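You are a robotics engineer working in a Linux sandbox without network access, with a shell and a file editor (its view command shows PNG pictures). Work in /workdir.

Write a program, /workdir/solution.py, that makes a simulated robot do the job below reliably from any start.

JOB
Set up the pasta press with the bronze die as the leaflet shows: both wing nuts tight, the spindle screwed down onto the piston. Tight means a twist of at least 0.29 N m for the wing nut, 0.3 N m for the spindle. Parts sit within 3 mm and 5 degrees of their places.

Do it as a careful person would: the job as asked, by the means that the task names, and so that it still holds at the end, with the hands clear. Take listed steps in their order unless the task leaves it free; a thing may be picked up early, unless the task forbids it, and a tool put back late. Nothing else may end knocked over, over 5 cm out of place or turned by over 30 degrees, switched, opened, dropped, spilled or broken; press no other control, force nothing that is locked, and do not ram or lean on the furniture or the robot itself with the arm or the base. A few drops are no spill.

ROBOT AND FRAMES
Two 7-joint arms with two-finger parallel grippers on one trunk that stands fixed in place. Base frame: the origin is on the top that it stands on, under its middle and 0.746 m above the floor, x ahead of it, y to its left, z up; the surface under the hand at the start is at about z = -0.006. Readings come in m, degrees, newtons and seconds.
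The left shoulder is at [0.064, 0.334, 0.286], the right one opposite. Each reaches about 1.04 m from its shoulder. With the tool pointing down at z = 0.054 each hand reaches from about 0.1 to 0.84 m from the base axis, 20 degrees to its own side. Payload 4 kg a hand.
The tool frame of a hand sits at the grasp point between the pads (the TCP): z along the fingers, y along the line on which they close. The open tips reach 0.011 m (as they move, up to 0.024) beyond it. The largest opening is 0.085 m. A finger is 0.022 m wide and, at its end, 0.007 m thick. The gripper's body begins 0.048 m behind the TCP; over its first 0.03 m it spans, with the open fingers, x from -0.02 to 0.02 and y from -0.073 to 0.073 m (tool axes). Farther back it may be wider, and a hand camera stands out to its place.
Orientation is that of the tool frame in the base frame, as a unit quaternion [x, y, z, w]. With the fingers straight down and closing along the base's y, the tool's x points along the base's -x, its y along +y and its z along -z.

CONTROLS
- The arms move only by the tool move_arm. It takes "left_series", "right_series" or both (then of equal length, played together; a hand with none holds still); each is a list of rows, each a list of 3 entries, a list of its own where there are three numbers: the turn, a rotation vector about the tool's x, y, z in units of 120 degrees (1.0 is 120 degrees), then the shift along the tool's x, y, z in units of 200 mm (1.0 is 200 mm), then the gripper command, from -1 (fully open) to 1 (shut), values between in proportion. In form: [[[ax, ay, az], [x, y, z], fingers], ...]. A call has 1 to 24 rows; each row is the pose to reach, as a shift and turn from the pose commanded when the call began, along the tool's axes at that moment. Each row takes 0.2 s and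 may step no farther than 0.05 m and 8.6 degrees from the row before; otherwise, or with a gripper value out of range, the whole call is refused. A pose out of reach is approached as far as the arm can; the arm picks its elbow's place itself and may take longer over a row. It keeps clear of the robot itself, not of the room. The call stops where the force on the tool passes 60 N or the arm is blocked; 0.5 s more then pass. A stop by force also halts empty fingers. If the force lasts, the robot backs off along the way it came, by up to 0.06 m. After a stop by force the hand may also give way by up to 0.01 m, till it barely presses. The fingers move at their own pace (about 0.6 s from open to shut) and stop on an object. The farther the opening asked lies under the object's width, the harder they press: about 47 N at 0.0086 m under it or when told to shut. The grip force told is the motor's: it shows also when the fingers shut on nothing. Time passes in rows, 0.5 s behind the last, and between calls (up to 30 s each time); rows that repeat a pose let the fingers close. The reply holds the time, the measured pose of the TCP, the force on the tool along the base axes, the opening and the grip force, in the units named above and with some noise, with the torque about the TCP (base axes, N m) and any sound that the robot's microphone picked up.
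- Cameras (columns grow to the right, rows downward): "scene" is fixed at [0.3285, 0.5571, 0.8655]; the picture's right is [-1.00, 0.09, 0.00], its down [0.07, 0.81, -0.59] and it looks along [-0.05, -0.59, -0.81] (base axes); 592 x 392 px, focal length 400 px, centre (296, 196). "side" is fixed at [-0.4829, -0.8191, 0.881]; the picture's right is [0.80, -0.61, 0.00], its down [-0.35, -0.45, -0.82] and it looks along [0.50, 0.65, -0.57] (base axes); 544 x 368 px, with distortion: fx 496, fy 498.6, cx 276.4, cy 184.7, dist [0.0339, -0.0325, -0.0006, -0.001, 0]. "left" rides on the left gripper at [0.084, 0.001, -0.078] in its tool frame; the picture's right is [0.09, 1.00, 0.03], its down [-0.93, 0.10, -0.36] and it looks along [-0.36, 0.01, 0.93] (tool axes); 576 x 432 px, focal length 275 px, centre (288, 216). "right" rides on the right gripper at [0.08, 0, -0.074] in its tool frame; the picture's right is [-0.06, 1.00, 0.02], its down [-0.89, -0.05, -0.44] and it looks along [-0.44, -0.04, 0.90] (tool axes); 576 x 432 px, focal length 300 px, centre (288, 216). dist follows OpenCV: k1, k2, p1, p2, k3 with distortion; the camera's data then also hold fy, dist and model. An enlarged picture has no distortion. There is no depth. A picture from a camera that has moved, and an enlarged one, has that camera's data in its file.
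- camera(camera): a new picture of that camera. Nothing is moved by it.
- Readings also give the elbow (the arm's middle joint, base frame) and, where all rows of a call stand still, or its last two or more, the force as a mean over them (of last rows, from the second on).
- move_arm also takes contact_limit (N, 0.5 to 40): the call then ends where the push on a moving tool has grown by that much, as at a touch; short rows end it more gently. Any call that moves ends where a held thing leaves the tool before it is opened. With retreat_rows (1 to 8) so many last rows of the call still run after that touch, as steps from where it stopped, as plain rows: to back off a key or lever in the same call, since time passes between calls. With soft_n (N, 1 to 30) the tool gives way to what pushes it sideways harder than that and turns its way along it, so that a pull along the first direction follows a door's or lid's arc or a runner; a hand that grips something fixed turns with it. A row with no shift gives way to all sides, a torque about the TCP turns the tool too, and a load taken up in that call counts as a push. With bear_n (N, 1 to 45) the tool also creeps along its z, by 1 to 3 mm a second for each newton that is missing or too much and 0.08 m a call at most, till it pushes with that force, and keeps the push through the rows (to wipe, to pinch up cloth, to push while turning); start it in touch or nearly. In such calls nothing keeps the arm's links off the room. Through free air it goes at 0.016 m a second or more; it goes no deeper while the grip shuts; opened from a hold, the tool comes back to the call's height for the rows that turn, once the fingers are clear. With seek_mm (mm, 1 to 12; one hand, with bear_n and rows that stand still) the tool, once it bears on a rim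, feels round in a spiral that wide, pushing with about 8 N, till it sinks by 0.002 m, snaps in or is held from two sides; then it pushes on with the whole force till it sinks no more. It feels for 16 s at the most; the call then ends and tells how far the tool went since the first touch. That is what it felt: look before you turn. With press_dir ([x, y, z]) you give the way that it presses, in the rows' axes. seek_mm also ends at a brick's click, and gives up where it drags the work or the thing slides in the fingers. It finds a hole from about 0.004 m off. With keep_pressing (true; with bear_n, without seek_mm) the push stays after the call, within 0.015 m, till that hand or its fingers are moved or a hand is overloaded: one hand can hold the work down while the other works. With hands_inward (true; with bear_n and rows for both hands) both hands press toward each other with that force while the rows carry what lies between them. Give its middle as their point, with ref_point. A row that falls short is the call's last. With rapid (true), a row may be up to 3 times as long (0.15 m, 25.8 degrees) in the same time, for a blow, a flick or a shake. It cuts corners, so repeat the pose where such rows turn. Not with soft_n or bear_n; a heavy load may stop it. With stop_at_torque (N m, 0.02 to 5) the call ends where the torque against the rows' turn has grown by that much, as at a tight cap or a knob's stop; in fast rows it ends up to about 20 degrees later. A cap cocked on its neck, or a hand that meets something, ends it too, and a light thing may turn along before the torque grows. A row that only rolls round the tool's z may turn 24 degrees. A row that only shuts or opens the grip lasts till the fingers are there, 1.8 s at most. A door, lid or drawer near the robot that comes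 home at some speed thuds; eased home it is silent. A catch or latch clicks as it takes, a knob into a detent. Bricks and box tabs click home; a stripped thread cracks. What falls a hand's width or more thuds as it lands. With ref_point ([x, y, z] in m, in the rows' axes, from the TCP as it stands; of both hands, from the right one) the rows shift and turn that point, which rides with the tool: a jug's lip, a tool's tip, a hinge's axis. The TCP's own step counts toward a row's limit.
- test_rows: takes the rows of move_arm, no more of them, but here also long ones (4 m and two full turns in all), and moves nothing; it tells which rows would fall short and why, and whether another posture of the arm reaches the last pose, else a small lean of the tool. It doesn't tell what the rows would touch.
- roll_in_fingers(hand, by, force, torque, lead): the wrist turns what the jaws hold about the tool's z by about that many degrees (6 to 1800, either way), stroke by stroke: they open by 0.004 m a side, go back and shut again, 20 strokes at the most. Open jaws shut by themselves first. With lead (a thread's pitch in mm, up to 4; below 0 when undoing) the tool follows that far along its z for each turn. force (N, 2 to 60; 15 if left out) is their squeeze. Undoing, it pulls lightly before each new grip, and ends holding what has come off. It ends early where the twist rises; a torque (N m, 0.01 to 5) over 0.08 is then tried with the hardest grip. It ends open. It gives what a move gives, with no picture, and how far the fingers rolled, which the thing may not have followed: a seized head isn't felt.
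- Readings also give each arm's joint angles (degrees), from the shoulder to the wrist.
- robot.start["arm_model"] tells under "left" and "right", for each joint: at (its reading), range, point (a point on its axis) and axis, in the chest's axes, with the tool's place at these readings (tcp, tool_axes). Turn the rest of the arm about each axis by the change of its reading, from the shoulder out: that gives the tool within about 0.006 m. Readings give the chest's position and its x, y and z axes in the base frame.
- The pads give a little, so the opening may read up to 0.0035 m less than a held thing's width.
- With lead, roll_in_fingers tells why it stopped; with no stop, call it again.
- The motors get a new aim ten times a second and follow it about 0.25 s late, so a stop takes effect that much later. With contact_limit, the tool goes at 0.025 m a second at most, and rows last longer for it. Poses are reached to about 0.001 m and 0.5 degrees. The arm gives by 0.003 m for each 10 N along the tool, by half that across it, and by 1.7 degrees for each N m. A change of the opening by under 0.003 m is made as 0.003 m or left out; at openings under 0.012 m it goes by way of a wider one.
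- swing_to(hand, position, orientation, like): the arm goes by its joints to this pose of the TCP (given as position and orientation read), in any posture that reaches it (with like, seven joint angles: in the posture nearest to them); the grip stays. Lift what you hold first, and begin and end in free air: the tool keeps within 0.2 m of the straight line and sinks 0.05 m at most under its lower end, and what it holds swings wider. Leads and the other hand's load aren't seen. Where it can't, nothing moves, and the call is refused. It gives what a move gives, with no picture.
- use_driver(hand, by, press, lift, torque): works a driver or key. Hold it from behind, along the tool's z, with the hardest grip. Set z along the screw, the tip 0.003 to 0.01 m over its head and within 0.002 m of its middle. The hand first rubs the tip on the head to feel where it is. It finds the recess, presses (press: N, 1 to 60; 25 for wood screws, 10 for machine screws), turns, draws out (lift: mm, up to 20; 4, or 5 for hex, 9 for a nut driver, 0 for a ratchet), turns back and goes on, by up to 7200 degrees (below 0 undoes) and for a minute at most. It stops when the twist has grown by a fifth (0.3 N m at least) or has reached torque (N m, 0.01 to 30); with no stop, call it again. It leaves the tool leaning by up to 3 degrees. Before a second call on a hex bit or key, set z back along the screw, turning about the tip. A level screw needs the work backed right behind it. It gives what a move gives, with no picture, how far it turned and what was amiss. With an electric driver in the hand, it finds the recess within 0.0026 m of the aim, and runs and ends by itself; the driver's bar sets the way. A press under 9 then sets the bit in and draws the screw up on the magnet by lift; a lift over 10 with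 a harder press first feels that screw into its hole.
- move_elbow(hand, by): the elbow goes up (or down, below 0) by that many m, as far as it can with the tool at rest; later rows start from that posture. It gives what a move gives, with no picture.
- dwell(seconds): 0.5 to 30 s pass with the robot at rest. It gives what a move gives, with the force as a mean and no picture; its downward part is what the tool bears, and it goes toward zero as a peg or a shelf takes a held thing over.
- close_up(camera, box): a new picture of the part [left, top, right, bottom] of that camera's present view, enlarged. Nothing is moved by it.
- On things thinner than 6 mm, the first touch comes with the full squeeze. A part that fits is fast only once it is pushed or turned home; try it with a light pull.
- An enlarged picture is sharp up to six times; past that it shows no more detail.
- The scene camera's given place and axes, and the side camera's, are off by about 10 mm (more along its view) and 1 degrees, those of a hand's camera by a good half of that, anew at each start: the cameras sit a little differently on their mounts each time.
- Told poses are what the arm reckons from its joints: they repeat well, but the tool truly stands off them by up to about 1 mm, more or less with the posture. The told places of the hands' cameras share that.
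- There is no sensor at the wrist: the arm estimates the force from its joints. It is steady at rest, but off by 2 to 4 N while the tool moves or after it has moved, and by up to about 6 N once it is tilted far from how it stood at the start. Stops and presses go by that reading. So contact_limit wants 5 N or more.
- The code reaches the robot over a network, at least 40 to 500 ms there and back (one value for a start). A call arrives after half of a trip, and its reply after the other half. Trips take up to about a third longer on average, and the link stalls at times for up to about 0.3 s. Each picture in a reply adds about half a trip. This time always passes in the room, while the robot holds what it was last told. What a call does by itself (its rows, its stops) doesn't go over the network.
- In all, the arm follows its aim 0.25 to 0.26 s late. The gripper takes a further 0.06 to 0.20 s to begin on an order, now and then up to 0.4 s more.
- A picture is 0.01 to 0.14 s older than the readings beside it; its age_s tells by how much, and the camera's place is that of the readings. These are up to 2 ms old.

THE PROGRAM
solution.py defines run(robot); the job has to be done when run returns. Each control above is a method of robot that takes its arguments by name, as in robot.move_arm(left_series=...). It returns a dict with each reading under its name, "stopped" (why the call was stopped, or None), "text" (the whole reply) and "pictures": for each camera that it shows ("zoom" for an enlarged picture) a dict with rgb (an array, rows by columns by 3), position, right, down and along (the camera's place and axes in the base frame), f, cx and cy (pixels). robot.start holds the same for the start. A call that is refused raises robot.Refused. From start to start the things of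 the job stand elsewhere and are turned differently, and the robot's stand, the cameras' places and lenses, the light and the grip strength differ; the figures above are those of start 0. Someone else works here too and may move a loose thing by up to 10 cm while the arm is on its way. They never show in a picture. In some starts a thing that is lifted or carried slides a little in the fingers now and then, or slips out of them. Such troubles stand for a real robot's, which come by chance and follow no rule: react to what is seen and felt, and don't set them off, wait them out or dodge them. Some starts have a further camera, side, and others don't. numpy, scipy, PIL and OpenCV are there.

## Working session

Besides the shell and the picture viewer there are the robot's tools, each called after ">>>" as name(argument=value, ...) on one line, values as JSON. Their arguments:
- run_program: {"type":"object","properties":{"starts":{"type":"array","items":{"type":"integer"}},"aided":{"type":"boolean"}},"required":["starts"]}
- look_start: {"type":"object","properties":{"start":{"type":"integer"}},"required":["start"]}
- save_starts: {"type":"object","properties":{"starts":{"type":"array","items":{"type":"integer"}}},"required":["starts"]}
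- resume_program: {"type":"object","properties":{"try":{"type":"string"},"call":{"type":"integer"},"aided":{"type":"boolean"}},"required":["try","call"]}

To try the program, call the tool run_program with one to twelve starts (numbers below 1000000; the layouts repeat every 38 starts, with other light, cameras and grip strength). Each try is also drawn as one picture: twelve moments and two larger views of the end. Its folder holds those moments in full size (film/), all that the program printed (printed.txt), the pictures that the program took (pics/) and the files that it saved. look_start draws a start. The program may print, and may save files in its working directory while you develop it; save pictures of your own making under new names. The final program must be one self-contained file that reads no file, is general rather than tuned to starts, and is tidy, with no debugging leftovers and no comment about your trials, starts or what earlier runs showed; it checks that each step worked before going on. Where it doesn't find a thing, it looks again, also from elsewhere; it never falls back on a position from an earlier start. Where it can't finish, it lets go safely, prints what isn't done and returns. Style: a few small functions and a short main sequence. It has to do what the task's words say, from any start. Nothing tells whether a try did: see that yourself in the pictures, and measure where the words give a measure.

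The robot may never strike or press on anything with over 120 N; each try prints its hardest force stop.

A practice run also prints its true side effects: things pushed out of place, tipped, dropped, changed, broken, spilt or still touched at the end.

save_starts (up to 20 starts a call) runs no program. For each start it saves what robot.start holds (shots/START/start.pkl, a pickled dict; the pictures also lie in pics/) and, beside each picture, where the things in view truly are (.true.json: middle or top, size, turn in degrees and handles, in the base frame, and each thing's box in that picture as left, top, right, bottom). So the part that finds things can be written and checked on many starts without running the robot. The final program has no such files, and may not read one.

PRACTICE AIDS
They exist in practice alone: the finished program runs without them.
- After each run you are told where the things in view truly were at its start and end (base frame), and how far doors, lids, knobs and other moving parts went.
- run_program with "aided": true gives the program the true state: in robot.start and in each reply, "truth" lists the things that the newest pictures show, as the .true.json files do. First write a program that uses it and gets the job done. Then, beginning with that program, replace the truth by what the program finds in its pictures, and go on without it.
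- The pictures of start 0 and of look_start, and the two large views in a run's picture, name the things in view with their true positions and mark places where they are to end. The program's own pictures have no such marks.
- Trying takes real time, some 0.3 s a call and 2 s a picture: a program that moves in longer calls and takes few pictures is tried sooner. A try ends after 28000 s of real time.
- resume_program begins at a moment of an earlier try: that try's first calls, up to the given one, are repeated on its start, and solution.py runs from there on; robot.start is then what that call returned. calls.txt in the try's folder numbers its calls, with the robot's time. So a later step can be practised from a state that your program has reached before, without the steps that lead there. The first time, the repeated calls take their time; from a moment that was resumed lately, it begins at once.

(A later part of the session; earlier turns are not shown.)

```bash
cd /workdir && cat src/d_arm.py src/e_bench.py src/f_handling.py
```

```text
# ---------------------------------------------------------------- arms

SHOULDER = np.array([0.06, 0.33, 0.286])
UPPER_ARM, FOREARM, WRIST = 0.4208, 0.3143, 0.3095
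FULLY_OPEN = 0.085
TOUCH = 8
PLAY = np.array([0.6 * MM] * 3 + [0.3] * 3)


def finger_reach(opening):
    """How far the fingertips stand out beyond the TCP."""
    return np.sqrt(0.05715 ** 2 - (opening / 2 - 0.0062) ** 2) - 0.0328


@functools.cache
def hand_shape(opening):
    half, tip = opening / 2 / MM, finger_reach(opening) / MM
    solids = [box(20, 44, -90, -48, 5), rod(40, -125, -105, -85), rod(47, *range(-365, -120, 30)),
              box(20, 20, -104, -62, 5, at=(83, 0, 0)), box(25, 45, -155, -120, 5, at=(57, 0, 0)),
              box(12, 18, -102, -62, 3, at=(-45, 0, 0))]
    for s in BOTH:
        solids += [box(11, 3.3, tip - 38, tip, at=(0, s * (half + 3.3), 0)),
                   box(8, 3.3, tip - 42, tip - 6, at=(0, s * (half + 9.6), 0)),
                   box(18, 17, -60, tip - 40, 3, at=(0, s * (half + 17), 0)),
                   box(18, 12, -100, tip - 58, 3, at=(0, s * (50 + 0.28 * half), 0))]
    return Thing("hand", solids=solids)


class Arm:
    """One arm with its camera. load is the thing in its fingers, at its pose in the tool frame."""

    def __init__(self, robot, side):
        self.robot, self.side, self.sign = robot, side, 1 if side == "left" else -1
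        self.reply, self.grip, self.load = robot.start, FULLY_OPEN, None
        self.shoulder = SHOULDER * [1, self.sign, 1]
        data = robot.start["pictures"][side]
        self.mount, self.focal = inv(self.pose) @ told_pose(data), data["f"]
        self.camera_error, self.last_aim = np.eye(4), self.pose

    def reading(self, name):
        return np.array(self.reply[f"{self.side}_{name}"])

    @property
    def pose(self):
        return make_pose(self.reading("position"), Rotation.from_quat(self.reading("orientation")))

    @property
    def aim(self):
        """The commanded pose, from which rows count: it lies within the motors' play of the measured one."""
        return self.pose @ from_vector(np.clip(to_vector(inv(self.pose) @ self.last_aim), -PLAY, PLAY))

    @property
    def opening(self):
        return float(self.reading("gripper_width"))

    @property
    def hand(self):
        return hand_shape(self.opening).at(self.pose)

    @property
    def carried(self):
        return self.load.at(self.pose @ self.load.pose)

    def wrist(self, pose):
        return apply(pose, [0, 0, -WRIST]) - self.shoulder

    def polar(self, pose):
        """A pose as the wrist's heading, reach and height, the tool's lean, and its roll from the heading."""
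        x, y, z = self.wrist(pose)
        heading = np.degrees(np.arctan2(y, x))
        relative = turn("xz", 180, -heading) @ pose
        return np.r_[heading, np.hypot(x, y), z, Rotation.from_matrix(relative[:3, :3]).as_euler("XYZ", degrees=True)]

    def roll(self, pose):
        return self.polar(pose)[5]

    def joints_for(self, pose):
        """Roughly the joint angles that reach a pose with the elbow up."""
        heading, reach, height, *_, roll = self.polar(pose)
        cosine = (reach ** 2 + height ** 2 - UPPER_ARM ** 2 - FOREARM ** 2) / (2 * UPPER_ARM * FOREARM)
        bend = np.arccos(np.clip(cosine, -1, 1))
        lean = np.arctan2(reach, height) - np.arctan2(FOREARM * np.sin(bend), UPPER_ARM + FOREARM * np.cos(bend))
        lean, bend = np.degrees([lean, bend])
        flex = tilt(turn("yz", -lean - bend, -heading) @ pose)
        return np.array([-self.sign * heading, lean, 0, bend, 0, flex, self.sign * roll])

    def reaches(self, pose):
        heading, _, _, bend, _, flex, roll = abs(self.joints_for(pose))
        return heading < 120 and 15 < bend < 142 and flex < 113 and roll < 160 and norm(self.wrist(pose)[:2]) > 0.15

    def arc(self, *stops):
        """Poses that lead from stop to stop round the shoulder and never roll the wrist through its limit."""
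        def pose(heading, reach, height, *angles):
            wrist = shift(*self.shoulder) @ turn("z", heading) @ shift(reach, 0, height)
            return wrist @ turn("xxyz", 180, *angles) @ shift(z=WRIST)

        path = []
        for first, last in itertools.pairwise(map(self.polar, stops)):
            samples = [pose(*values) for values in np.linspace(first, last, 21)]
            count = 20 * max(stride(a, b) for a, b in itertools.pairwise(samples))
            path += [pose(*values) for values in np.linspace(first, last, int(count) + 2)[1:]]
        return path

    def rows(self, poses):
        ways = [to_vector(inv(self.aim) @ pose) for pose in poses]
        for before, way in itertools.pairwise(ways):
            if norm(way[3:] - before[3:]) > 180:
                way[3:] *= 1 - 360 / norm(way[3:])
        fingers = float(np.clip(1 - 2 * self.grip / FULLY_OPEN, -1, 1))
        return {f"{self.side}_series": [[list(way[3:] / 120), list(way[:3] / 0.2), fingers] for way in ways]}

    def can_follow(self, *stops):
        path = self.arc(self.pose, *stops)
        chosen = np.linspace(len(path) - 1, 0, 24).astype(int)[::-1]
        return "short" not in self.robot.test_rows(**self.rows([path[k] for k in chosen]))["text"]

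    def run(self, poses, **options):
        """Takes the TCP through the poses, a row for each; gives the reason if it was stopped."""
        while poses:
            poses = line(self.aim, poses[0]) + poses[1:]
            batch, poses = poses[:24], poses[24:]
            self.reply = self.robot.move_arm(**self.rows(batch), **options)
            reason = self.reply["stopped"] or (apart(self.pose, batch[-1]) > 0.05 and "out of reach")
            self.last_aim = self.pose if reason else batch[-1]
            if reason:
                return reason
        return None

    def go(self, poses, **options):
        """Runs through the poses and makes sure of the last."""
        for way in (poses + poses[-1:], poses[-1:], poses[-1:]):
            if reason := self.run(way, **options):
                raise Trouble(f"the {self.side} arm stopped: {reason}")
            if apart(self.pose, poses[-1]) < 1.1 * MM:
                return
        if apart(self.pose, poses[-1]) > 3 * MM:
            raise Trouble(f"the {self.side} arm fell short")

        self.grip = opening
        self.run([self.aim] * 2)

    def swing(self, pose):
        """Goes to the pose in the posture that joints_for assumes."""
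        orientation = Rotation.from_matrix(pose[:3, :3]).as_quat()
        with contextlib.suppress(self.robot.Refused):
            self.reply = self.robot.swing_to(hand=self.side, position=list(pose[:3, 3]), orientation=list(orientation),
                                             like=list(self.joints_for(pose)))
            self.last_aim = self.pose

    def twist(self, angle, step, pivot=shift(), **options):
        """Turns the hand clockwise, a step in each row, about the z axis of a pivot in the tool frame."""
        angles = np.linspace(0, angle, int(abs(angle) / step) + 2)[1:]
        return self.run([self.aim @ pivot @ turn("z", a) @ inv(pivot) for a in angles], **options)

    def viewpoint(self, target, distance, yaw, pitch):
        """The tool pose that has the target in the middle of the picture."""
        return pointing_down(target, yaw * self.sign, pitch) @ shift(*-apply(self.mount, [0, 0, distance]))

    def look(self, target=None, width=None):
        """A whole picture, or one that is about so wide round a target."""
        if width is None:
            return Picture(self.robot.camera(camera=self.side)["pictures"][self.side], self)
        x, y, depth = apply(inv(self.pose @ self.mount @ self.camera_error), target)
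        half = FRAME / 2 * np.clip(width * self.focal / depth / FRAME[0], 1 / 6, 1)
        middle = np.clip(FRAME / 2 + self.focal * np.array([x, y]) / depth, half, FRAME - half)
        reply = self.robot.close_up(camera=self.side, box=np.r_[middle - half, middle + half].tolist())
        return Picture(reply["pictures"]["zoom"], self)


# ---------------------------------------------------------------- the bench

HALF_ROUND, ALL_ROUND = range(0, 180, 4), range(0, 360, 6)

# The tilts at which a thing may rest, each with the turns that are worth trying.
FACES = {
    "stand": {0: HALF_ROUND},
    "leaflet": {0: range(-24, 25, 2)},
    "block": {0: HALF_ROUND},
    "barrel": {0: [0]},
    "yoke": {0: HALF_ROUND},
    "bronze die": {0: [0]},
    "spindle": {0: HALF_ROUND, 85.5: ALL_ROUND},
    "piston": {0: [0]},
    "steel die": {0: [0]},
    "wing nut": {0: HALF_ROUND},
}


def faces(thing, level=0.0):
    """The poses in which a thing may rest at some level, with their turns."""
    poses = []
    for angle, yaws in FACES[thing.name].items():
        points = thing.at(turn("x", angle)).points()
        offset = shift(y=-points[:, 1].mean(), z=-points[:, 2].min()) if angle else shift()
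        poses.append((shift(z=level) @ offset @ turn("x", angle), yaws))
    return poses


class Bench:
    """The two arms, and what they have seen of the things on the table."""

    def __init__(self, robot):
        self.arms = [Arm(robot, "left"), Arm(robot, "right")]
        self.stand = Thing("stand", shift(0.3, -0.1) @ turn("z", 90))
        self.fixed, self.built, self.loose = [], [], []

    @property
    def table(self):
        """The table top with the walls and stores round it; the stand is bolted square to it."""
        return Thing("table", self.stand.pose @ turn("z", -90))

    def others(self, thing=None):
        return [other for other in self.fixed + self.built + self.loose if other is not thing]

    def partner(self, arm):
        return self.arms[arm is self.arms[0]]

    def arms_for(self, point):
        """Both arms, first the one that reaches the point with more ease."""
        return sorted(self.arms, key=lambda arm: abs(norm((point - arm.shoulder)[:2]) - 0.35))

    def obstacles(self, thing=None):
        return [self.table, Thing("trunk"), *self.others(thing)]

    def rest(self, arm):
        return pointing_down([0.38, self.stand.pose[1, 3] + 0.46 * arm.sign, 0.38], 90 * arm.sign)

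    def park(self, arm):
        if apart(arm.pose, self.rest(arm)) > 0.02:
            self.fly(arm, self.rest(arm))
            arm.swing(self.rest(arm))

    def fly(self, arm, goal, opening=FULLY_OPEN):
        """Takes the hand to the goal by the lowest way that is clear; empty fingers go to that opening."""
        arm.grip = arm.grip if arm.load else opening
        bodies = [hand_shape(arm.opening), arm.load or hand_shape(opening)]
        most_room = -1.0
        for ahead, level in itertools.product((0, 0.25), np.arange(0.06, 0.42, 0.03)):
            up, down = (shift(z=max(level - pose[2, 3], 0)) @ pose for pose in (arm.pose, goal))
            path = arm.arc(up, *(shift(x=max(ahead - pose[0, 3], 0)) @ pose for pose in (up, down)), down)
            room = min(0.02, *(gap(body.at(pose @ body.pose), self.obstacles()) for body in bodies for pose in path))
            room -= 0.0 if all(map(arm.reaches, path)) else 0.018
            if room > most_room:
                most_room, way = room, arm.arc(arm.pose, up) + path + arm.arc(down, goal)
            if room == 0.02:
                break
        arm.go(way)

    def travel(self, arm, goal, opening=FULLY_OPEN):
        self.park(self.partner(arm))
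        self.fly(arm, goal, opening)

    def can_follow(self, arm, *stops):
        self.park(self.partner(arm))
        return arm.can_follow(*stops)

    def view(self, arms, target, distance, yaw, pitch, width=None):
        """A picture of the target, from as near to the wished direction as one of the arms can get."""
        changes = sorted(itertools.product(range(-180, 180, 20), range(-30, 31, 10)), key=norm)
        for arm, (more_yaw, more_pitch) in itertools.product(arms, changes):
            pose = arm.viewpoint(target, distance, yaw + more_yaw, pitch + more_pitch)
            if arm.reaches(pose) and gap(arm.hand.at(pose), self.obstacles()) > 0.03 and self.can_follow(arm, pose):
                self.travel(arm, pose)
                return arm.look(target, width)
        raise Trouble("there is no way to look")

    def find_stand(self):
        """Finds the stand, which also gives the parts' size, and calibrates both cameras on it."""
        pictures = [self.view(self.arms, [x, 0, 0], 0.5, 0, 20) for x in (0.4, 0.2)]
        _, self.stand = Map(pictures, self.stand.pose[:3, 3], (0.22, 0.45), 0.003).find(self.stand, faces(self.stand))
        self.fixed = [self.stand]
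        for arm in self.arms:
            pictures = [p for p in pictures if p.arm is arm]
            for distance, yaw, pitch in [(0.32, 0, 30), (0.34, 20, -20), (0.27, 60, 0), (0.34, 135, -20), (0.3, 150, 20), (0.27, 195, 0), (0.27, 260, 0)]:
                pictures.append(self.view([arm], self.stand.spot(z=85)[:3, 3], distance, yaw, pitch, 0.26))
            for slack in (0.018, 0.008, 0.004):
                agreement = fit(self.stand, pictures, [0.02, 0.02, 0.01, 0, 0, 5, 0.03] + [0.005] * 3 + [0.6] * 3, slack)
            if agreement < SURE:
                raise Trouble("the stand was not found")

    def survey(self):
        """A map of the whole table."""
        middle = self.stand.pose[:3, 3]
        pictures = [self.view([arm], middle + [x, y * arm.sign, 0], 0.48, yaw, pitch) for arm in self.arms[::-1]
                    for x, y, yaw, pitch in [(-0.12, 0.1, 0, 25), (0.1, 0.1, 0, 10), (0.12, 0.33, 30, 15), (-0.08, 0.33, 40, 30)]]
        return Map(pictures, middle, (0.36, 0.6), 0.002)

    def take_stock(self):
        table = self.survey()
        sheets = [Thing("leaflet", size=size) for size in np.arange(0.93, 1.15, 0.03)]
        self.fixed = [self.stand, max((table.find(s, faces(s), [self.stand]) for s in sheets), key=lambda f: f[0])[1]]
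        for name in ("block", "barrel", "yoke", "bronze die", "spindle", "piston", "steel die"):
            thing = Thing(name, size=self.stand.size)
            self.loose.append(table.find(thing, faces(thing), self.others())[1])

    def named(self, name):
        return [thing for thing in self.loose if thing.name == name]

    def close_views(self, point, reach):
        """A map of the table round a point."""
        middle = np.r_[point[:2], self.stand.pose[2, 3]]
        pictures = [self.view(self.arms_for(point), middle + [0, 0, 0.02], 0.35, yaw, pitch, 2.7 * reach) for yaw, pitch in [(10, 30), (150, 10)]]
        return Map(pictures, middle, (reach, reach), reach / 110)

    def refit(self, thing, pictures, lean, slack=0.005, rise=0.003):
        """Tells whether a thing is about where it should be; if so, notes its exact pose."""
        lean = 4 if tilt(thing.pose) > 20 else lean
        return recognise(thing, pictures, [0.004, 0.004, rise, lean, lean, 6], slack, self.others(thing))

    def find_in(self, near, thing):
        """Seeks a thing in a map from close by; if it is there, notes its pose."""
        block, = self.named("block")
        finds = [near.find(thing, [face], self.others(thing)) for face in faces(thing)]
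        if thing.name == "wing nut":
            others = [other for other in self.others(thing) if other is not block]
            finds += [near.find(thing, [face], others) for face in faces(thing, 34 * MM * block.size)]
        score, found = max(finds, key=lambda find: find[0])
        before, thing.pose = thing.pose, found.pose
        if score > 0.15 and self.refit(thing, near.pictures, 0, 0.003, 0.001):
            return True
        thing.pose = before
        return False

    def locate(self, thing):
        """Finds a thing near where it was last seen, or else anywhere on the table."""
        near = self.close_views(thing.middle(), 0.17)
        if self.find_in(near, thing) or self.refit(thing, near.pictures, 3):
            return
        table, ruled_out = self.survey(), []
        for _ in range(4):
            _, guess = table.find(thing, faces(thing), self.others(thing) + ruled_out)
            if self.find_in(self.close_views(guess.middle(), 0.12), thing):
                return
            ruled_out.append(Thing("ruled out", shift(*guess.middle()), solids=[rod(80, 0, 1)]))
        raise Trouble(f"the {thing.name} was not found")

    def find_nuts(self):
        block, = self.named("block")
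        near = self.close_views(block.middle(), 0.12)
        for _ in BOTH:
            nut = Thing("wing nut", block.pose, block.size)
            if not self.find_in(near, nut):
                self.locate(nut)
            self.loose.append(nut)


# ---------------------------------------------------------------- handling

ANY_WAY, ANY_LEAN = range(0, 360, 15), range(-135, 136, 10)

# Where a part may be held: the level, how far the tips go past it, the width there, the turns of the hand.
HOLDS = {
    "bronze die": [(10, 4, 50, ANY_WAY)],
    "barrel": [(66, 10, 56, ANY_WAY)],
    "piston": [(29, 8, 14, ANY_WAY)],
    "yoke": [(7, 4, 44, (0, 180)), (22, 7, 30, ANY_WAY)],
    "wing nut": [(18, 7, 41, (90, 270))],
    "spindle": [(80, 9, 26, (0, 180)), (38, 1, 15, ANY_WAY)],
}


@dataclass
class Grasp:
    """An arm's TCP in the frame of a part, and the part's width there."""
    arm: Arm
    pose: np.ndarray
    width: float

    @property
    def opening(self):
        return self.width + 0.012

    def room(self, thing_pose, obstacles, opening):
        """The hand's clearance on a part at that pose, and on its way to it and up from it."""
        pose = thing_pose @ self.pose
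        way = [p for back in (0.012, 0.045, 0.1) for p in (pose @ shift(z=-back), shift(z=back) @ pose)]
        if tilt(pose) < 125 or abs(pose[2, 1]) > 0.15 or not all(map(self.arm.reaches, [pose, *way])):
            return 0.0
        least = min(gap(hand_shape(width).at(pose), obstacles) for width in (self.width, opening))
        return 0.0 if least < 0.7 * MM else min(0.015, 8 * least, *(gap(hand_shape(opening).at(p), obstacles) for p in way))

    def merit(self, thing_pose, obstacles, opening):
        """More for room, easy reach and an upright hand; 0 where the grasp is not possible."""
        room, pose = self.room(thing_pose, obstacles, opening), thing_pose @ self.pose
        _, reach, _, _, _, roll = self.arm.polar(pose)
        return (room > 0.004) * (room / 0.004 - abs(reach - 0.42) / 0.15 - abs(roll) / 400 + tilt(pose) / 10)

    def best_goal(self, goals, obstacles):
        """The goal at which this grasp has most merit, or None."""
        merits = [self.merit(goal, obstacles, self.width + 0.008) for goal in goals]
        return goals[np.argmax(merits)] if any(merits) else None


def grasps(arms, thing, holds, leans):
    for (level, bite, width, spins), arm, lean in itertools.product(holds, arms, leans):
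        level, bite, width = np.array([level, bite, width]) * MM * thing.size
        pose = shift(z=level) @ turn("y", 180 + lean) @ shift(z=bite - finger_reach(width))
        for spin in spins:
            grasp = Grasp(arm, turn("z", spin) @ pose, width)
            if gap(hand_shape(width + 0.003).at(grasp.pose), [thing.at(shift())]) > 0.5 * MM:
                yield grasp


def plan(bench, thing, goals, leans):
    """The thing, the best grasp that brings it to one of the goals, and that goal; or None."""
    obstacles = bench.obstacles(thing)
    options = [(grasp.merit(thing.pose, obstacles, grasp.opening), grasp) for grasp in grasps(bench.arms, thing, HOLDS[thing.name], leans)]
    for merit, grasp in sorted(options, key=lambda option: -option[0]):
        if merit and (goal := grasp.best_goal(goals, obstacles)) is not None:
            if bench.can_follow(grasp.arm, *(shift(z=up) @ pose @ grasp.pose for pose in (thing.pose, goal) for up in (0.1, 0, 0.1))):
                return thing, grasp, goal
    return None


def sight(arm, thing):
    """A close picture of a thing."""
    return arm.look(thing.middle(), 2.7 * norm(thing.points() - thing.middle(), axis=1).max() + 0.03)


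def seize(thing, grasp):
    """Goes the last short way to a thing and shuts the fingers on it."""
    arm = grasp.arm
    arm.go(line(arm.pose, thing.pose @ grasp.pose, 0.004), contact_limit=TOUCH)
    arm.set_grip(grasp.width - 0.01)
    if abs(arm.opening - grasp.width) > 0.004:
        raise Trouble(f"the fingers missed the {thing.name}")
    arm.load = thing.at(inv(arm.pose) @ thing.pose)


def pick(bench, thing, grasp):
    """Comes up to a thing, looking again at each stage, and lifts it."""
    def confirm(slack):
        if not bench.refit(thing, [sight(arm, thing)], 0, slack, 0.0005):
            raise Trouble(f"the {thing.name} is no longer where it was")

    arm = grasp.arm
    bench.travel(arm, thing.pose @ grasp.pose @ shift(z=-0.08))
    confirm(0.008)
    arm.grip = grasp.opening
    arm.go(line(arm.pose, thing.pose @ grasp.pose @ shift(z=-0.03), 0.015))
    confirm(0.003)
    seize(thing, grasp)
    bench.loose.remove(thing)
    arm.go(line(arm.pose, shift(z=0.04) @ arm.pose, 0.012))
    check_load(arm, 0.005)


def check_load(arm, slack):
    """Notes how the load sits in the fingers; tells whether it was seen there."""
    thing = arm.carried
    lean = np.degrees(np.arctan2(*arm.load.pose[[0, 2], 2]))
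    pivot = arm.pose @ shift(z=finger_reach(arm.opening) - 0.005) @ turn("y", lean)
    seen = recognise(thing, [sight(arm, thing)], [0.003, 0.001, 0.0015, 0.5, 3, 5], slack, pivot=pivot)
    arm.load.pose = inv(arm.pose) @ thing.pose
    return seen


def hover(bench, arm, goal):
    """Carries the load to a pose in the air; tells whether it was seen there."""
    bench.travel(arm, shift(z=0.02) @ goal @ inv(arm.load.pose))
    check_load(arm, 0.012)
    arm.go([goal @ inv(arm.load.pose)])
    return check_load(arm, 0.003)


def lower(arm, depth):
    """Sinks gently, or rises, till something holds the load back."""
    arm.run(line(arm.aim, shift(z=-depth) @ arm.aim, 1.3 * MM), contact_limit=TOUCH)


def withdraw(arm):
    arm.load = None
    arm.set_grip(arm.opening + 0.008)
    arm.go(line(arm.pose, arm.pose @ shift(z=-0.03), 0.012))


def let_go(arm):
    thing = arm.carried
    withdraw(arm)
    return thing


def free_spots(bench, thing):
    """Upright poses at each of the few places on the table that have the most room round them."""
    spots = np.array(list(itertools.product(np.arange(0.1, 0.5, 0.01), np.arange(-0.3, 0.3, 0.01), bench.stand.pose[2:3, 3])))
    room = np.min([other.distance(spots + [0, 0, up]) - up / 2 for other in bench.obstacles(thing)[1:] for up in (0.005, 0.12)], axis=0)
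    strain = np.max([abs(norm((spots - arm.shoulder)[:, :2], axis=1) - 0.42) for arm in bench.arms], axis=0)
    worth = np.minimum(room, 0.12) - 0.2 * strain
    for _ in range(4):
        spot = spots[worth.argmax()]
        worth[norm(spots - spot, axis=1) < 0.1] = -1
        yield [shift(*spot) @ turn("z", spin) for spin in ANY_WAY]


def put_down(bench, arm, goal):
    hover(bench, arm, shift(z=0.005) @ goal)
    lower(arm, 0.015)
    bench.loose.append(let_go(arm))


def recover(bench):
    """Frees both hands: what they still carry is put down on the table."""
    for arm in bench.arms:
        if arm.load and arm.opening - arm.grip > 0.004:
            spots = [pose @ face for pose in next(free_spots(bench, arm.load)) for face, _ in faces(arm.load)]
            goal = Grasp(arm, inv(arm.load.pose), arm.opening).best_goal(spots, bench.obstacles())
            put_down(bench, arm, spots[0] if goal is None else goal)
        elif arm.load:
            lost, arm.load = arm.carried, None
            lost.pose[2, 3] = bench.stand.pose[2, 3]
            bench.loose.append(lost)
        elif arm.grip < FULLY_OPEN:
            withdraw(arm)


def stopovers(bench, thing):
    """Moves that stand a thing up on a free spot; then such as lay it there so that it can be stood up next."""
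    for (face, _), upright in itertools.product(faces(thing), free_spots(bench, thing)):
        goals = [pose @ face for pose in upright]
        if tilt(face):
            goals = [goal for goal in goals[::3] if plan(bench, thing.at(goal), upright, ANY_LEAN)]
        yield plan(bench, thing, goals, ANY_LEAN)


def take(bench, name, goals):
    """Picks up a part from straight above, if need be after moving it; gives the arm and the goal that suits it."""
    for _ in range(4):
        for thing, grasp, goal in filter(None, (plan(bench, thing, goals, [0]) for thing in bench.named(name))):
            pick(bench, thing, grasp)
            return grasp.arm, goal
        for thing, grasp, goal in filter(None, (move for thing in bench.named(name) for move in stopovers(bench, thing))):
            pick(bench, thing, grasp)
            put_down(bench, grasp.arm, goal)
            break
    raise Trouble(f"the {name} cannot be gripped")
```

```bash
cd /workdir && cat src/g_job.py src/dev.py src/x_jump.py build.py lg.sh sm.sh multi.py pl.py ed.py
```

```text
# ---------------------------------------------------------------- the job

# The level on the stand at which a part comes to rest, how far it dips in on its way there, and its possible turns.
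SEATS = {
    "bronze die": (51, 5, ANY_WAY),
    "barrel": (56, 9, ANY_WAY),
    "piston": (108, 24, ANY_WAY),
    "yoke": (132, 22, (0, 180)),
    "wing nut": (152.5, 1, ANY_WAY),
    "spindle": (163, 1, ANY_WAY),
}
ROD_SPACING, YOKE_TOP = 56, 12

# The pitch of each thread, and a hold on the hub, in which the wings or the bar bear on the fingers if it slips.
THREADS = {"wing nut": (1.5 * MM, (7, 3, 17, (0, 180))), "spindle": (4 * MM, (80, 9, 26, (0, 180)))}
MOST_ROLL = 135

# Twists in N m. The arm's estimate may be 0.3 too high, so TIGHT lies well over what the job asks.
SNUG, TIGHT = 0.4, 0.8


def seat(bench, arm, goal):
    """Brings the load home, or starts it on its thread; if that fails, it is lifted off again."""
    name = arm.load.name
    height = (SEATS[name][1] * bench.stand.size + 4) * MM
    if not hover(bench, arm, shift(z=height) @ goal):
        raise Trouble(f"the {name} has slipped")
    stand = bench.stand.at(bench.stand.pose)
    if fit(stand, [arm.look()], [0.002, 0.002], 0.002, [arm.carried, *bench.built]) > SEEN:
        goal = stand.pose @ inv(bench.stand.pose) @ goal
    arm.go([shift(z=height) @ goal @ inv(arm.load.pose)])
    lower(arm, height + 0.008)
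    if arm.carried.pose[2, 3] > goal[2, 3] + 2 * MM:
        arm.run([arm.aim] * 3, bear_n=42 if name == "piston" else 12, seek_mm=4)
    if arm.carried.pose[2, 3] > goal[2, 3] + 3.5 * MM:
        arm.go(line(arm.aim, shift(z=height) @ arm.aim, 0.005))
    elif name in THREADS:
        arm.twist(MOST_ROLL - arm.roll(arm.pose), 8, arm.load.pose @ turn("x", 180), bear_n=5, stop_at_torque=SNUG)
        lower(arm, -0.008)
    return arm.carried.pose[2, 3] < goal[2, 3] + 3.5 * MM


def both_sides(bench, arm, part):
    return [bench.view([arm], part.middle(), 0.25, yaw, -10, 0.16) for yaw in (180, 0)]


def is_home(part, goal):
    x, y, z = (part.pose - goal)[:3, 3]
    return np.hypot(x, y) < 3 * MM and -25 * MM < z < 3 * MM and tilt(part.pose) < 4


def install(bench, name, side=0):
    """Fetches a part, puts it in its place and looks whether it sits there."""
    level, _, spins = SEATS[name]
    goals = [bench.stand.spot(ROD_SPACING * side, 0, level) @ turn("z", spin) for spin in spins]
    part = min(bench.named(name), key=lambda thing: apart(thing.pose, goals[0]))
    if not is_home(part, goals[0]):
        arm, goal = take(bench, name, goals)
        if name in THREADS:
            goal = min(goals, key=lambda goal: (arm.roll(goal @ inv(arm.load.pose)) + MOST_ROLL) % 360)
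        if not any(seat(bench, arm, goal) for _ in range(3)):
            raise Trouble(f"the {name} does not go home")
        bench.loose.append(part := let_go(arm))
        if not (bench.refit(part, both_sides(bench, arm, part), 3) and is_home(part, goal)):
            raise Trouble(f"the {name} is not seated")
    bench.loose.remove(part)
    bench.built.append(part)


def gauge(bench, arm, part):
    """Looks how far a threaded part has still to go: all three end level with the yoke's top."""
    yoke = bench.built[3]
    pictures = both_sides(bench, arm, part)
    if not (bench.refit(yoke, pictures, 1) and bench.refit(part, pictures, 0)):
        raise Trouble(f"the {part.name} is not on its thread")
    return part.pose[2, 3] - yoke.spot(z=YOKE_TOP)[2, 3]


def wind(bench, arm, part, angle, step, torque):
    """Turns a part down its thread, stroke by stroke; tells whether the twist reached that torque on the way."""
    pitch, hold = THREADS[part.name]
    part.pose = shift(*part.pose[:3, 3]) @ turn("z", to_vector(part.pose)[5])
    for stroke in range(int(angle / 180) + 3):
        grasp = min(grasps([arm], part, [hold], [0]), key=lambda g: (arm.roll(part.pose @ g.pose) + MOST_ROLL) % 360)
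        if stroke:
            arm.twist(arm.roll(part.pose @ grasp.pose) - arm.roll(arm.pose), 23)
        else:
            bench.travel(arm, shift(z=0.03) @ part.pose @ grasp.pose, grasp.opening)
        seize(part, grasp)
        roll = arm.roll(arm.pose)
        stopped = arm.twist(min(angle, MOST_ROLL - roll), step, bear_n=5, stop_at_torque=torque)
        reached = "torque" in str(stopped) and "torque" in str(arm.twist(15, 1, stop_at_torque=torque))
        turned = arm.roll(arm.pose) - roll
        part.pose, angle = part.pose @ turn("z", -turned) @ shift(z=-pitch * turned / 360), angle - turned
        withdraw(arm)
        if reached or angle < 10:
            return reached
    return False


def run_down(bench, index):
    """Screws a part down till it all but touches; one nut tightened alone would cock the yoke."""
    part = bench.built[index]
    arm = bench.arms_for(part.middle())[0]
    snug = False
    for _ in range(5):
        height = gauge(bench, arm, part)
        angle = 360 * height / THREADS[part.name][0] - 90
        if angle < 60 or (snug and height < 2 * MM):
            return
        snug = wind(bench, arm, part, angle * (0.75 if angle > 720 else 1), 15, SNUG)
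    raise Trouble(f"the {part.name} does not run down its thread")


def tighten(bench, index):
    part = bench.built[index]
    arm = bench.arms_for(part.middle())[0]
    run_down(bench, index)
    if not wind(bench, arm, part, 720, 2, TIGHT) or abs(gauge(bench, arm, part)) > 2.5 * MM:
        raise Trouble(f"the {part.name} does not come tight on its seat")


def find_parts(bench):
    bench.loose.clear()
    for arm in bench.arms:
        arm.swing(bench.rest(arm))
    bench.find_stand()
    bench.take_stock()
    bench.find_nuts()


STEPS = [
    ("find the parts", find_parts),
    ("put in the bronze die", install, "bronze die"),
    ("put on the barrel", install, "barrel"),
    ("push in the piston", install, "piston"),
    ("put on the yoke", install, "yoke"),
    ("start the first wing nut", install, "wing nut", 1),
    ("run down the first wing nut", run_down, 4),
    ("start the second wing nut", install, "wing nut", -1),
    ("tighten the second wing nut", tighten, 5),
    ("tighten the first wing nut", tighten, 4),
    ("start the spindle", install, "spindle"),
    ("tighten the spindle", tighten, 6),
]


def attempt(robot, bench, step, *arguments):
    """Tries a step several times; after each failure the hands are freed and its parts are sought again."""
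    for tries in range(6):
        try:
            if tries:
                recover(bench)
                for thing in bench.loose:
                    if thing.name in arguments:
                        bench.locate(thing)
            step(bench, *arguments)
            return True
        except (Trouble, robot.Refused) as trouble:
            print("Trouble:", trouble)
    return False


def stand_clear(bench):
    recover(bench)
    for arm in bench.arms:
        bench.park(arm)


def run(robot):
    bench = Bench(robot)
    steps = list(STEPS)
    while steps and attempt(robot, bench, *steps[0][1:]):
        steps.pop(0)
    attempt(robot, bench, stand_clear)
    print("Not done: " + "; ".join(step[0] for step in steps) if steps else "The press is set up.")




# ---- dev hooks
import pickle, time, os
LOG=[]; FITS=[]; T0=time.time()
def V(p):
    v=to_vector(p); yaw=np.degrees(np.arctan2(p[1,0],p[0,0])); return f"[{v[0]*1e3:.1f} {v[1]*1e3:.1f} {v[2]*1e3:.1f} yaw {yaw:.1f} tilt {tilt(p):.1f}]"
_pi=Picture.__init__
def _pinit(self,data,arm):
    _pi(self,data,arm); self.n=len(LOG)
    LOG.append(dict({k:v for k,v in data.items() if k!='rgb'},jpg=cv2.imencode('.png',data['rgb'])[1],side=arm.side,reply={k:v for k,v in arm.reply.items() if k not in('pictures','text','arm_model')},err=arm.camera_error))
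Picture.__init__=_pinit
def TT(t): return (t.name,t.pose.copy(),t.size)
_fit=fit
def fit(thing,pictures,freedom,slack,others=(),pivot=None):
    p0=thing.pose; rec=dict(thing=TT(thing),pics=[p.n for p in pictures],freedom=freedom,slack=slack,others=[TT(o) for o in others if o.name in SHAPES],pivot=pivot)
    q=_fit(thing,pictures,freedom,slack,others,pivot); rec.update(out=TT(thing),q=q); FITS.append(rec)
    print(f"   fit#{len(FITS)-1} {thing.name} p{[p.n for p in pictures]} q={q:.2f} {V(thing.pose)} moved {((thing.pose-p0)[:3,3]*1e3).round(1)} s={thing.size:.3f}")
    return q
_find=Map.find
def _f(self,thing,*a,**k):
    t=time.time(); r=_find(self,thing,*a,**k); print(f"   find {thing.name} {r[0]:.2f} {V(r[1].pose)} {time.time()-t:.1f}s"); return r
Map.find=_f
class Spy:
    def __init__(s,r): s._r=r; s.n=0; s.t=0; s.side='left'
    def __getattr__(s,k):
        f=getattr(s._r,k)
        if k in('start','Refused'): return f
        def g(**kw):
            s.n+=1; r=f(**kw); s.t=r.get('time',s.t)
            opts={a:b for a,b in kw.items() if not a.endswith('series')}
            if k in('move_arm','roll_in_fingers','dwell') and (opts or r['stopped'] or 'sound' in r['text'] or len(kw.get('left_series') or kw.get('right_series'))==1 and 'holds_tight' in [f.name for f in __import__('traceback').extract_stack()]):
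                side=kw.get('hand') or ('left' if 'left_series' in kw else 'right' if 'right_series' in kw else s.side); s.side=side
                p=make_pose(r[side+'_position'],Rotation.from_quat(r[side+'_orientation']))
                extra={a:b for a,b in r.items() if not a.startswith(('left','right','chest','text','pictures','time','stopped','truth'))}
                print(f"   c{s.n} t{s.t:.0f} {side[0]} {opts} {V(p)} F{r[side+'_wrist_force']} T{r[side+'_torque']} w{r[side+'_gripper_width']*1e3:.1f} g{r[side+'_grasp_force']}",(r['stopped'] or '')[:90],extra or '')
            if k=='test_rows' and 'short' in r['text']: print('   ',r['text'])
            return r
        return g
_ar=Arm.run
def _arun(self,poses,**o):
    r=_ar(self,poses,**o)
    if not o and (r or apart(self.pose,poses[-1])>.002):
        t=self.reply['text']; print(f"   SHORT c{SPY.n} {self.side} want {V(poses[-1])} is {V(self.pose)} q{self.reading('joint angles').round()} model{self.joints_for(self.pose).round()} F{self.reading('wrist_force')} | {t[:t.find('time')][:200]!r}")
    return r
Arm.run=_arun
SNAP={}; BENCH=[]
_bi=Bench.__init__
def _binit(self,robot): _bi(self,robot); BENCH.append(self)
Bench.__init__=_binit
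def snap():
    b=BENCH[-1]
    SNAP[SPY.n]=dict(fixed=[TT(t) for t in b.fixed],built=[TT(t) for t in b.built],loose=[TT(t) for t in b.loose],arms=[(a.camera_error,None,a.grip,a.load and TT(a.load),a.mount,a.focal) for a in b.arms])
def restore(robot):
    import base64
    S,st=pickle.loads(base64.b64decode(STATE)); SPY.n=CALL
    b=Bench(type('R',(),dict(start=st)))
    b.fixed,b.built,b.loose=([Thing(*t) for t in S[k]] for k in('fixed','built','loose')); b.stand=b.fixed[0]
    for a,(a.camera_error,a.cast,a.grip,l,a.mount,a.focal) in zip(b.arms,S['arms']): a.load=l and Thing(*l); a.robot=robot; a.reply=robot.start
    SPY.start=st
    return b
def _wrap(name):
    f=globals().get(name)
    if not f: return
    def sh(a): return f"{a.name}{V(a.pose)}" if isinstance(a,Thing) else f"grasp {a.arm.side} w{a.width*1e3:.0f} {V(a.pose)}" if type(a).__name__=='Grasp' else V(a) if getattr(a,'shape',0)==(4,4) else ' '.join(map(sh,a)) if isinstance(a,tuple) else f"{a:.5f}" if isinstance(a,float) else str(a) if isinstance(a,(str,int,bool,np.bool_)) or a is None else ''
    def g(*a,**k):
        print(f"> {name} c{SPY.n} t{SPY.t:.0f} r{time.time()-T0:.0f}",sh(a)); snap(); r=f(*a,**k); snap()
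        if r is not None: print(f"< {name}",sh(r))
        return r
    globals()[name]=g
for _n in 'pick seat let_go put_down install recover gauge wind run_down tighten'.split(): _wrap(_n)
STEPS=[(s[0],globals()[s[1].__name__],*s[2:]) for s in STEPS]
_run=run
def run(robot):
    global SPY
    SPY=Spy(robot)
    np.set_printoptions(suppress=True,linewidth=200)
    try: _run(SPY)
    except Exception:
        import traceback; print('CRASH',traceback.format_exc())
    finally:
        st=dict(SPY.start); st['pictures']={k:v for k,v in st['pictures'].items() if k in('left','right')}
        pickle.dump(dict(start=st,pics=LOG,fits=FITS,snap=SNAP),open('log.pkl','wb'))
        for t in BENCH[-1].built: print('BUILT',t.name,apply(inv(BENCH[-1].stand.frame),t.pose[:3,3]).round(1),round(tilt(t.pose),1))
        print('END',f"c{SPY.n} t{SPY.t:.0f} r{time.time()-T0:.0f}")
        print(' '*2500)
def run(robot):
    global STATE
    STATE=STATES[min(STATES,key=lambda k:norm(np.array(k)-robot.start['left_position']))]
    bench=restore(robot)
    for arm in bench.arms: arm.swing(bench.rest(arm))
    try:
        level, _, spins = SEATS['spindle']
        arm,goal=take(bench,'spindle',[bench.stand.spot(0, 0, level) @ turn("z", spin) for spin in spins])
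        hover(bench,arm,shift(z=.005)@goal); print('GOT THERE')
    except Trouble as t: print('Trouble:',t)
    try: stand_clear(bench)
    except Trouble as t: print('Trouble:',t)
import sys,glob
parts=sorted(glob.glob('/workdir/src/[a-w]_*.py'))+[f'/workdir/src/{n}.py' for n in sys.argv[1:]]
open('/workdir/solution.py','w').write(''.join(open(p).read() for p in parts).rstrip()+'\n')
#!/bin/bash
# compact log view (runs of fits on the same pictures are folded to the best): lg.sh RUN [extra grep -v pattern]
python3 - /workdir/runs/$1/printed.txt <<'P' | grep -v "find \|stand p\|^  File\|^    [a-z~^ ]\|^< plan\|^> let_go\|^> plan${2:+\\|$2}" | sed "s/stopped in row \([0-9]*\) ([a-z]* hand): the force on the tool changed.*/STOP\1/; s/ s=[01]\.[0-9]*//; s/{'contact_limit': 8}/cl/; s/ yaw / y/g; s/ tilt / t/g; s/{'bear_n': 5, 'stop_at_torque': /b/; s/{'stop_at_torque': /s/; s/stopped in row \([0-9]*\) ([a-z]* hand): the torque grew.*/TORQ\1/" | tr -s ' ' | cut -c1-170
import sys,re,itertools
def key(l):
    m=re.match(r'\s+fit#\d+ (.*? p\[.*?\]) q=',l); return m[1] if m else object()
for k,g in itertools.groupby(open(sys.argv[1]),key):
    g=list(g); best=g[0]
    if len(g)>1:
        q=lambda l:float(re.search(r'q=([-\d.]+)',l)[1])
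        for l in g:
            if q(l)>q(best)+.02: best=l
    print(best,end='')
P
#!/bin/bash
# short summary of runs: sm.sh 028
for d in /workdir/runs/$1*; do echo "== $(basename $d)"; grep "Trouble\|CRASH\|Error\|^END\|Not done\|set up\|seek_mm\|< seat False\|sound\|left the tool" $d/printed.txt | sed "s/ F\[.*g[0-9.]* / /; s/stopped in row [0-9]* ([a-z]* hand)://; s/{'bear_n': \([0-9]*\), 'seek_mm': 4}/seek\1/" | cut -c1-150; grep "^< gauge" $d/printed.txt | awk '{printf "%.2f ",$3*1000} END{print ""}'; grep ^BUILT $d/printed.txt | cut -c7- | tr -s ' ' | tr '\n' ';'; echo; done
import pickle,sys,base64
M={}
for a in sys.argv[1:-2]:
    run,call=a.split(':'); D=pickle.load(open(f'runs/{run}/log.pkl','rb')); st=D['start']
    st['pictures']={k:{a:b for a,b in v.items() if a!='rgb'} for k,v in st['pictures'].items()}
    M[tuple(st['left_position'])]=base64.b64encode(pickle.dumps((D['snap'][int(call)],st))).decode()
open('src/x_state.py','w').write(f"STATES={M!r}\nCALL=0\nFROM,TO={sys.argv[-2]},{sys.argv[-1]}\n")
"""offline planner test: pl.py SEED(0 = true places) layouts..."""
from off import *
import off,re
from multiprocessing import Pool
N={'bronze die':'bronze die','loaded barrel':'barrel','parts block':'block','piston':'piston','spindle':'spindle','steel ribbon die':'steel die','wing nut':'wing nut','yoke':'yoke'}
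ST={s:v[0] for s,v in pickle.load(open('cal.pkl','rb')).items()}; LF={}; SP={}
for f in sorted(glob.glob('runs/*/printed.txt')):
    s=int(re.search(r'start(\d+)',f)[1])%38; best=0
    for l in open(f):
        if m:=re.match(r'\s+fit#5 stand p.*q=([\d.]+) \[(.*?) yaw (.*?) tilt',l): ST[s]=shift(*np.array(m[2].split(),float)/1e3)@turn('z',float(m[3]))
class Fake:
    class Refused(Exception): pass
    def __init__(s): s.start=pickle.load(open('shots/0/start.pkl','rb'))
    def test_rows(s,**k): return {'text':''}
LOGS=[]
def put(arm,p): arm.reply=dict(arm.reply); arm.reply[arm.side+'_position']=p[:3,3]; arm.reply[arm.side+'_orientation']=Rotation.from_matrix(p[:3,:3]).as_quat(); arm.last_aim=p; arm.reply[arm.side+'_gripper_width']=arm.grip+.01*bool(arm.load)
def run_(arm,poses,**k):
    if len(poses)>8 and not k:
        bodies=[hand_shape(arm.opening if arm.load else arm.grip)]+[arm.load]*bool(arm.load)
        g=min((gap(b.at(p@b.pose),[o]),o.name) for p in poses[3:] for b in bodies for o in B.obstacles()); bad=sum(not arm.reaches(p) for p in poses)
        if g[0]<.008 or bad: LOGS.append(f"(fly {g[0]*1e3:.0f} {g[1]} unreach {bad})")
    put(arm,poses[-1])
Arm.run=run_; Arm.swing=lambda a,p:put(a,p); off.sight=lambda *a:None; Bench.refit=lambda *a:True; off.check_load=lambda *a:True
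def seize_(t,g):
    a=g.arm; a.grip=g.width-.01; a.load=t.at(inv(g.pose)); put(a,t.pose@g.pose)
    LOGS.append(f"{a.side[0]}{180-tilt(t.pose@g.pose):.0f}"+(f"w{g.width*1e3:.0f}" if t.name=='yoke' else ''))
off.seize=seize_
_pd=put_down
def pd(b,a,g): LOGS.append(f"->{g[0,3]*100:.0f},{g[1,3]*100:.0f}"+'L'*int(tilt(g)>20)); _pd(b,a,g); b.loose[-1].pose=g
off.put_down=pd
def make(s):
    b=Bench(Fake()); T=truth(s); blk=[t for t in T if t['name']=='parts block'][0]; size=blk['size'][0]/.19; z=blk['foot_top_z'][0]
    b.stand=Thing('stand',ST[s].copy(),size); b.stand.pose[2,3]=z
    lf=[t for t in T if t['name']=='leaflet'][0]; L=Thing('leaflet',turn('z',lf['yaw']+90),lf['size'][0]/.4); c=Thing('leaflet',size=L.size).middle()
    L.pose=shift(*lf['centre'][:2],z)@L.pose@shift(-c[0],-c[1]); b.fixed=[b.stand,L]
    for t in T:
        if t['name'] in N:
            th=Thing(N[t['name']],shift(*t['centre'][:2],t['foot_top_z'][0])@turn('z',t['yaw']),size)
            if t['tilt']>20: th.pose=shift(*t['centre'])@turn('zx',t['yaw'],85.5)@shift(z=-.045*size)
            b.loose.append(th)
    for a in b.arms: a.swing(b.rest(a))
    return b
def one(a):
    global B
    seed,s=a; B=b=make(s); rng=np.random.default_rng(seed*100+s); out=[]; t0=time.time()
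    for name,side in [('bronze die',0),('barrel',0),('piston',0),('yoke',0),('wing nut',1),('wing nut',-1),('spindle',0)]:
        LOGS.clear(); th=b.named(name)[0]
        for k in range(50*(seed>0)):
            an=rng.uniform(0,6.3); d=rng.uniform(.05,.1); m=th.middle(); n=th.at(shift(d*np.cos(an),d*np.sin(an),-.034*th.size*(name=='wing nut'))@shift(*m)@turn('z',rng.uniform(-20,20))@shift(*-m)@th.pose)
            if gap(n,b.others(th))>.02 and gap(n,[Thing("trunk")])>.02 and n.middle()[0]>.03: th.pose=n.pose; break
        level,dip,spins=SEATS[name]; goals=[b.stand.spot(ROD_SPACING*side,0,level)@turn('z',x) for x in spins]; m=th.middle()
        try:
            arm,goal=take(b,name,goals); hover(b,arm,shift(z=(dip+4)*MM)@goal); p=let_go(arm); p.pose=goal; b.built.append(p)
        except Trouble as e: LOGS.append(f'FAIL@{m[0]*1e3:.0f},{m[1]*1e3:.0f}'); th=b.named(name)[0]; b.loose.remove(th); th.pose=goals[0]; b.built.append(th)
        out.append(name[:2]+':'+' '.join(LOGS))
    return f"{seed}/{s} {time.time()-t0:.0f}s "+' | '.join(out)
if __name__=='__main__':
    jobs=[(int(k),int(s)) for k in sys.argv[1].split(',') for s in (sys.argv[2:] or sorted(ST))]
    for r in Pool(2).imap(one,jobs): print(r,flush=True)
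def sub(path,a,b,n=1):
    path='/workdir/src/'+path+'.py'; s=open(path).read(); assert s.count(a)>=1,(path,a); open(path,'w').write(s.replace(a,b) if n==0 else s.replace(a,b,n))
def cut(path,a,z,b):
    """replace from a up to (not including) z"""
    path='/workdir/src/'+path+'.py'; s=open(path).read(); i=s.index(a); j=s.index(z,i+1); open(path,'w').write(s[:i]+b+s[j:])
```

```bash
cd /workdir && for r in 030_start5 030_start9 030_start12; do echo == $r; ./lg.sh $r | cut -c1-420 | head -70; done
```

```text
== 030_start5
> pick c3 t11 r11 spindle[211.9 -286.0 6.8 y-174.0 t85.5] grasp left w15 [0.0 19.1 50.8 y90.0 t125.0]
 fit#0 spindle p[0] q=0.70 [211.0 -288.2 6.3 y-175.0 t84.4] moved [-0.9 -2.2 -0.4]
 fit#15 spindle p[1] q=0.59 [211.1 -287.8 5.5 y-174.9 t83.4] moved [ 0.1 0.4 -0.8]
 c11 t31 l cl [207.7 -239.8 30.8 y-84.2 t151.5] F[-0.7, -0.3, -0.6] T[0.17, -0.08, 0.2] w26.5 g0.1 
 fit#32 spindle p[2] q=0.61 [212.3 -288.3 43.2 y-174.8 t81.1] moved [ 0.8 -1.5 0.8]
> put_down c14 t34 r32 [230.0 -190.0 -0.6 y75.0 t0.0]
 fit#47 spindle p[3] q=0.65 [232.1 -190.6 23.8 y74.3 t3.8] moved [-1.1 0.2 -1.3]
 fit#60 spindle p[4] q=0.62 [230.1 -189.7 5.3 y74.9 t0.5] moved [-0.3 -0.1 0.5]
 c20 t48 l cl [212.4 -186.0 53.0 y167.3 t130.7] F[-1.6, 0.6, -1.1] T[0.13, -0.09, 0.2] w15.2 g72.2 STOP10
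< let_go spindle[230.5 -190.2 -1.1 y75.0 t0.2]
> pick c23 t50 r50 spindle[230.5 -190.2 -1.1 y75.0 t0.2] grasp left w26 [-0.0 0.0 93.9 y180.0 t180.0]
 fit#79 spindle p[5] q=0.20 [237.9 -192.9 -1.2 y101.3 t0.2] moved [ 7.4 -2.7 -0. ]
Trouble: the spindle is no longer where it was
> recover c25 t56 r55 
 SHORT c27 left want [380.0 508.3 380.0 y-90.0 t180.0] is [381.2 507.0 381.7 y-90.1 t179.9] q[-22. 7. 8. 85. -1. 88. 120.] model[-29. 7. 0. 85. 0. 88. 119.] F[ 0.6 -0.4 -
BUILT bronze die [ 0.1 -0.5 51.1] 0.2
BUILT barrel [-1.2 -0.4 56. ] 0.2
BUILT piston [ -0.5 0.9 108.2] 0.2
BUILT yoke [ -1.2 -0.5 131.6] 0.2
BUILT wing nut [ 55.5 -0. 144. ] 0.0
BUILT wing nut [-55.8 0.4 143. ] 0.0
END c29 t67 r61
== 030_start9
> pick c6 t6 r15 spindle[265.2 -350.6 1.6 y-132.0 t85.5] grasp left w14 [0.0 19.2 48.8 y-90.0 t125.0]
 fit#2 spindle p[0] q=0.80 [263.6 -353.4 1.4 y-134.3 t85.6] moved [-1.9 -2.8 -3.8]
 SHORT c12 left want [213.8 -315.0 49.6 y130.6 t148.3] is [211.4 -310.6 56.8 y131.9 t148.3] q[ 81. 53. -13. 83. 61. 42. 92.] model[ 89. 52. 0. 83. 0. 36. 133.] F[ 1.3 -1.
 SHORT c13 left want [213.8 -315.0 49.6 y130.6 t148.3] is [211.5 -310.6 57.2 y131.7 t148.2] q[ 81. 53. -13. 83. 61. 42. 92.] model[ 89. 52. 0. 83. 0. 36. 133.] F[ 1.1 -1.
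 SHORT c14 left want [213.8 -315.0 49.6 y130.6 t148.3] is [211.5 -310.6 57.2 y131.7 t148.2] q[ 81. 53. -13. 83. 61. 42. 92.] model[ 89. 52. 0. 83. 0. 36. 133.] F[ 1.1 -1.
Trouble: the left arm fell short
> recover c14 t33 r36 
 SHORT c16 left want [198.2 -302.1 82.6 y131.7 t148.2] is [201.6 -303.3 76.9 y131.9 t148.0] q[ 82. 50. -14. 85. 60. 43. 92.] model[ 90. 49. 0. 85. 0. 36. 132.] F[ 1.1 0.2
 SHORT c17 left want [198.2 -302.1 82.6 y131.7 t148.2] is [201.9 -303.3 76.7 y132.0 t148.0] q[ 82. 51. -14. 85. 60. 43. 92.] model[ 90. 49. 0. 85. 0. 36. 132.] F[ 1.2 0.2
 SHORT c18 left want [198.2 -302.1 82.6 y131.7 t148.2] is [201.8 -303.3 76.7 y132.0 t148.0] q[ 82. 51. -14. 85. 60. 43. 92.] model[ 90. 49. 0. 85. 0. 36. 132.] F[ 1.1 0.1
Trouble: the left arm fell short
BUILT bronze die [-0.1 -0.1 51.3] 0.2
BUILT barrel [ 0.5 -0.4 56.2] 0.1
BUILT piston [ 0.5 0.1 108.4] 0.4
BUILT yoke [ -0.5 -0.4 132.2] 0.3
BUILT wing nut [ 55.8 0.2 144.5] 0.0
BUILT wing nut [-55.9 -0.1 144.6] 0.0
END c18 t36 r39
== 030_start12
> pick c3 t18 r15 spindle[458.4 -374.5 -0.8 y-162.0 t85.5] grasp right w14 [0.0 19.2 48.8 y-90.0 t125.0]
 fit#0 spindle p[0] q=0.78 [454.6 -377.7 -2.2 y-164.8 t85.7] moved [-3.8 -3.1 -1.3]
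 fit#15 spindle p[1] q=0.81 [454.3 -377.7 -2.9 y-164.8 t85.0] moved [-0.3 0. -0.8]
 c10 t35 r cl [445.0 -331.4 20.2 y109.9 t148.8] F[1.0, -0.3, 0.0] T[-0.13, 0.17, -0.07] w25.7 g0.1 
 fit#30 spindle p[2] q=0.86 [454.2 -377.6 38.1 y-164.9 t85.8] moved [0.1 0.1 1.3]
> put_down c13 t38 r32 [300.0 150.0 -7.7 y105.0 t0.0]
 c14 t41 r {} [456.7 -292.7 87.1 y97.8 t147.2] F[0.6, -0.6, 0.0] T[-0.07, 0.01, -0.2] w3.1 g0.1 stopped in row 4 (right hand): the held thing left the tool; the commanded
 SHORT c14 right want [281.9 145.5 65.8 y14.5 t124.3] is [456.7 -292.7 87.1 y97.8 t147.2] q[ 23. 38. -8. 112. 48. 53. 31.] model[ 29. 38. 0. 112. 0. 49. 72.] F[ 0.6 -0.6 
Trouble: the right arm stopped: stopped in row 4 (right hand): the held thing left the tool; the commanded pose is now the measured one
> recover c14 t41 r35 
BUILT bronze die [ 0.3 0.3 51. ] 0.1
BUILT barrel [-0.1 -0.6 55.7] 0.1
BUILT piston [ 1.1 -0. 109. ] 0.3
BUILT yoke [ -0.1 -0. 132.8] 0.3
BUILT wing nut [ 56.4 0.1 145. ] 0.0
BUILT wing nut [-56.3 -0.1 144.7] 0.0
END c16 t48 r39
```

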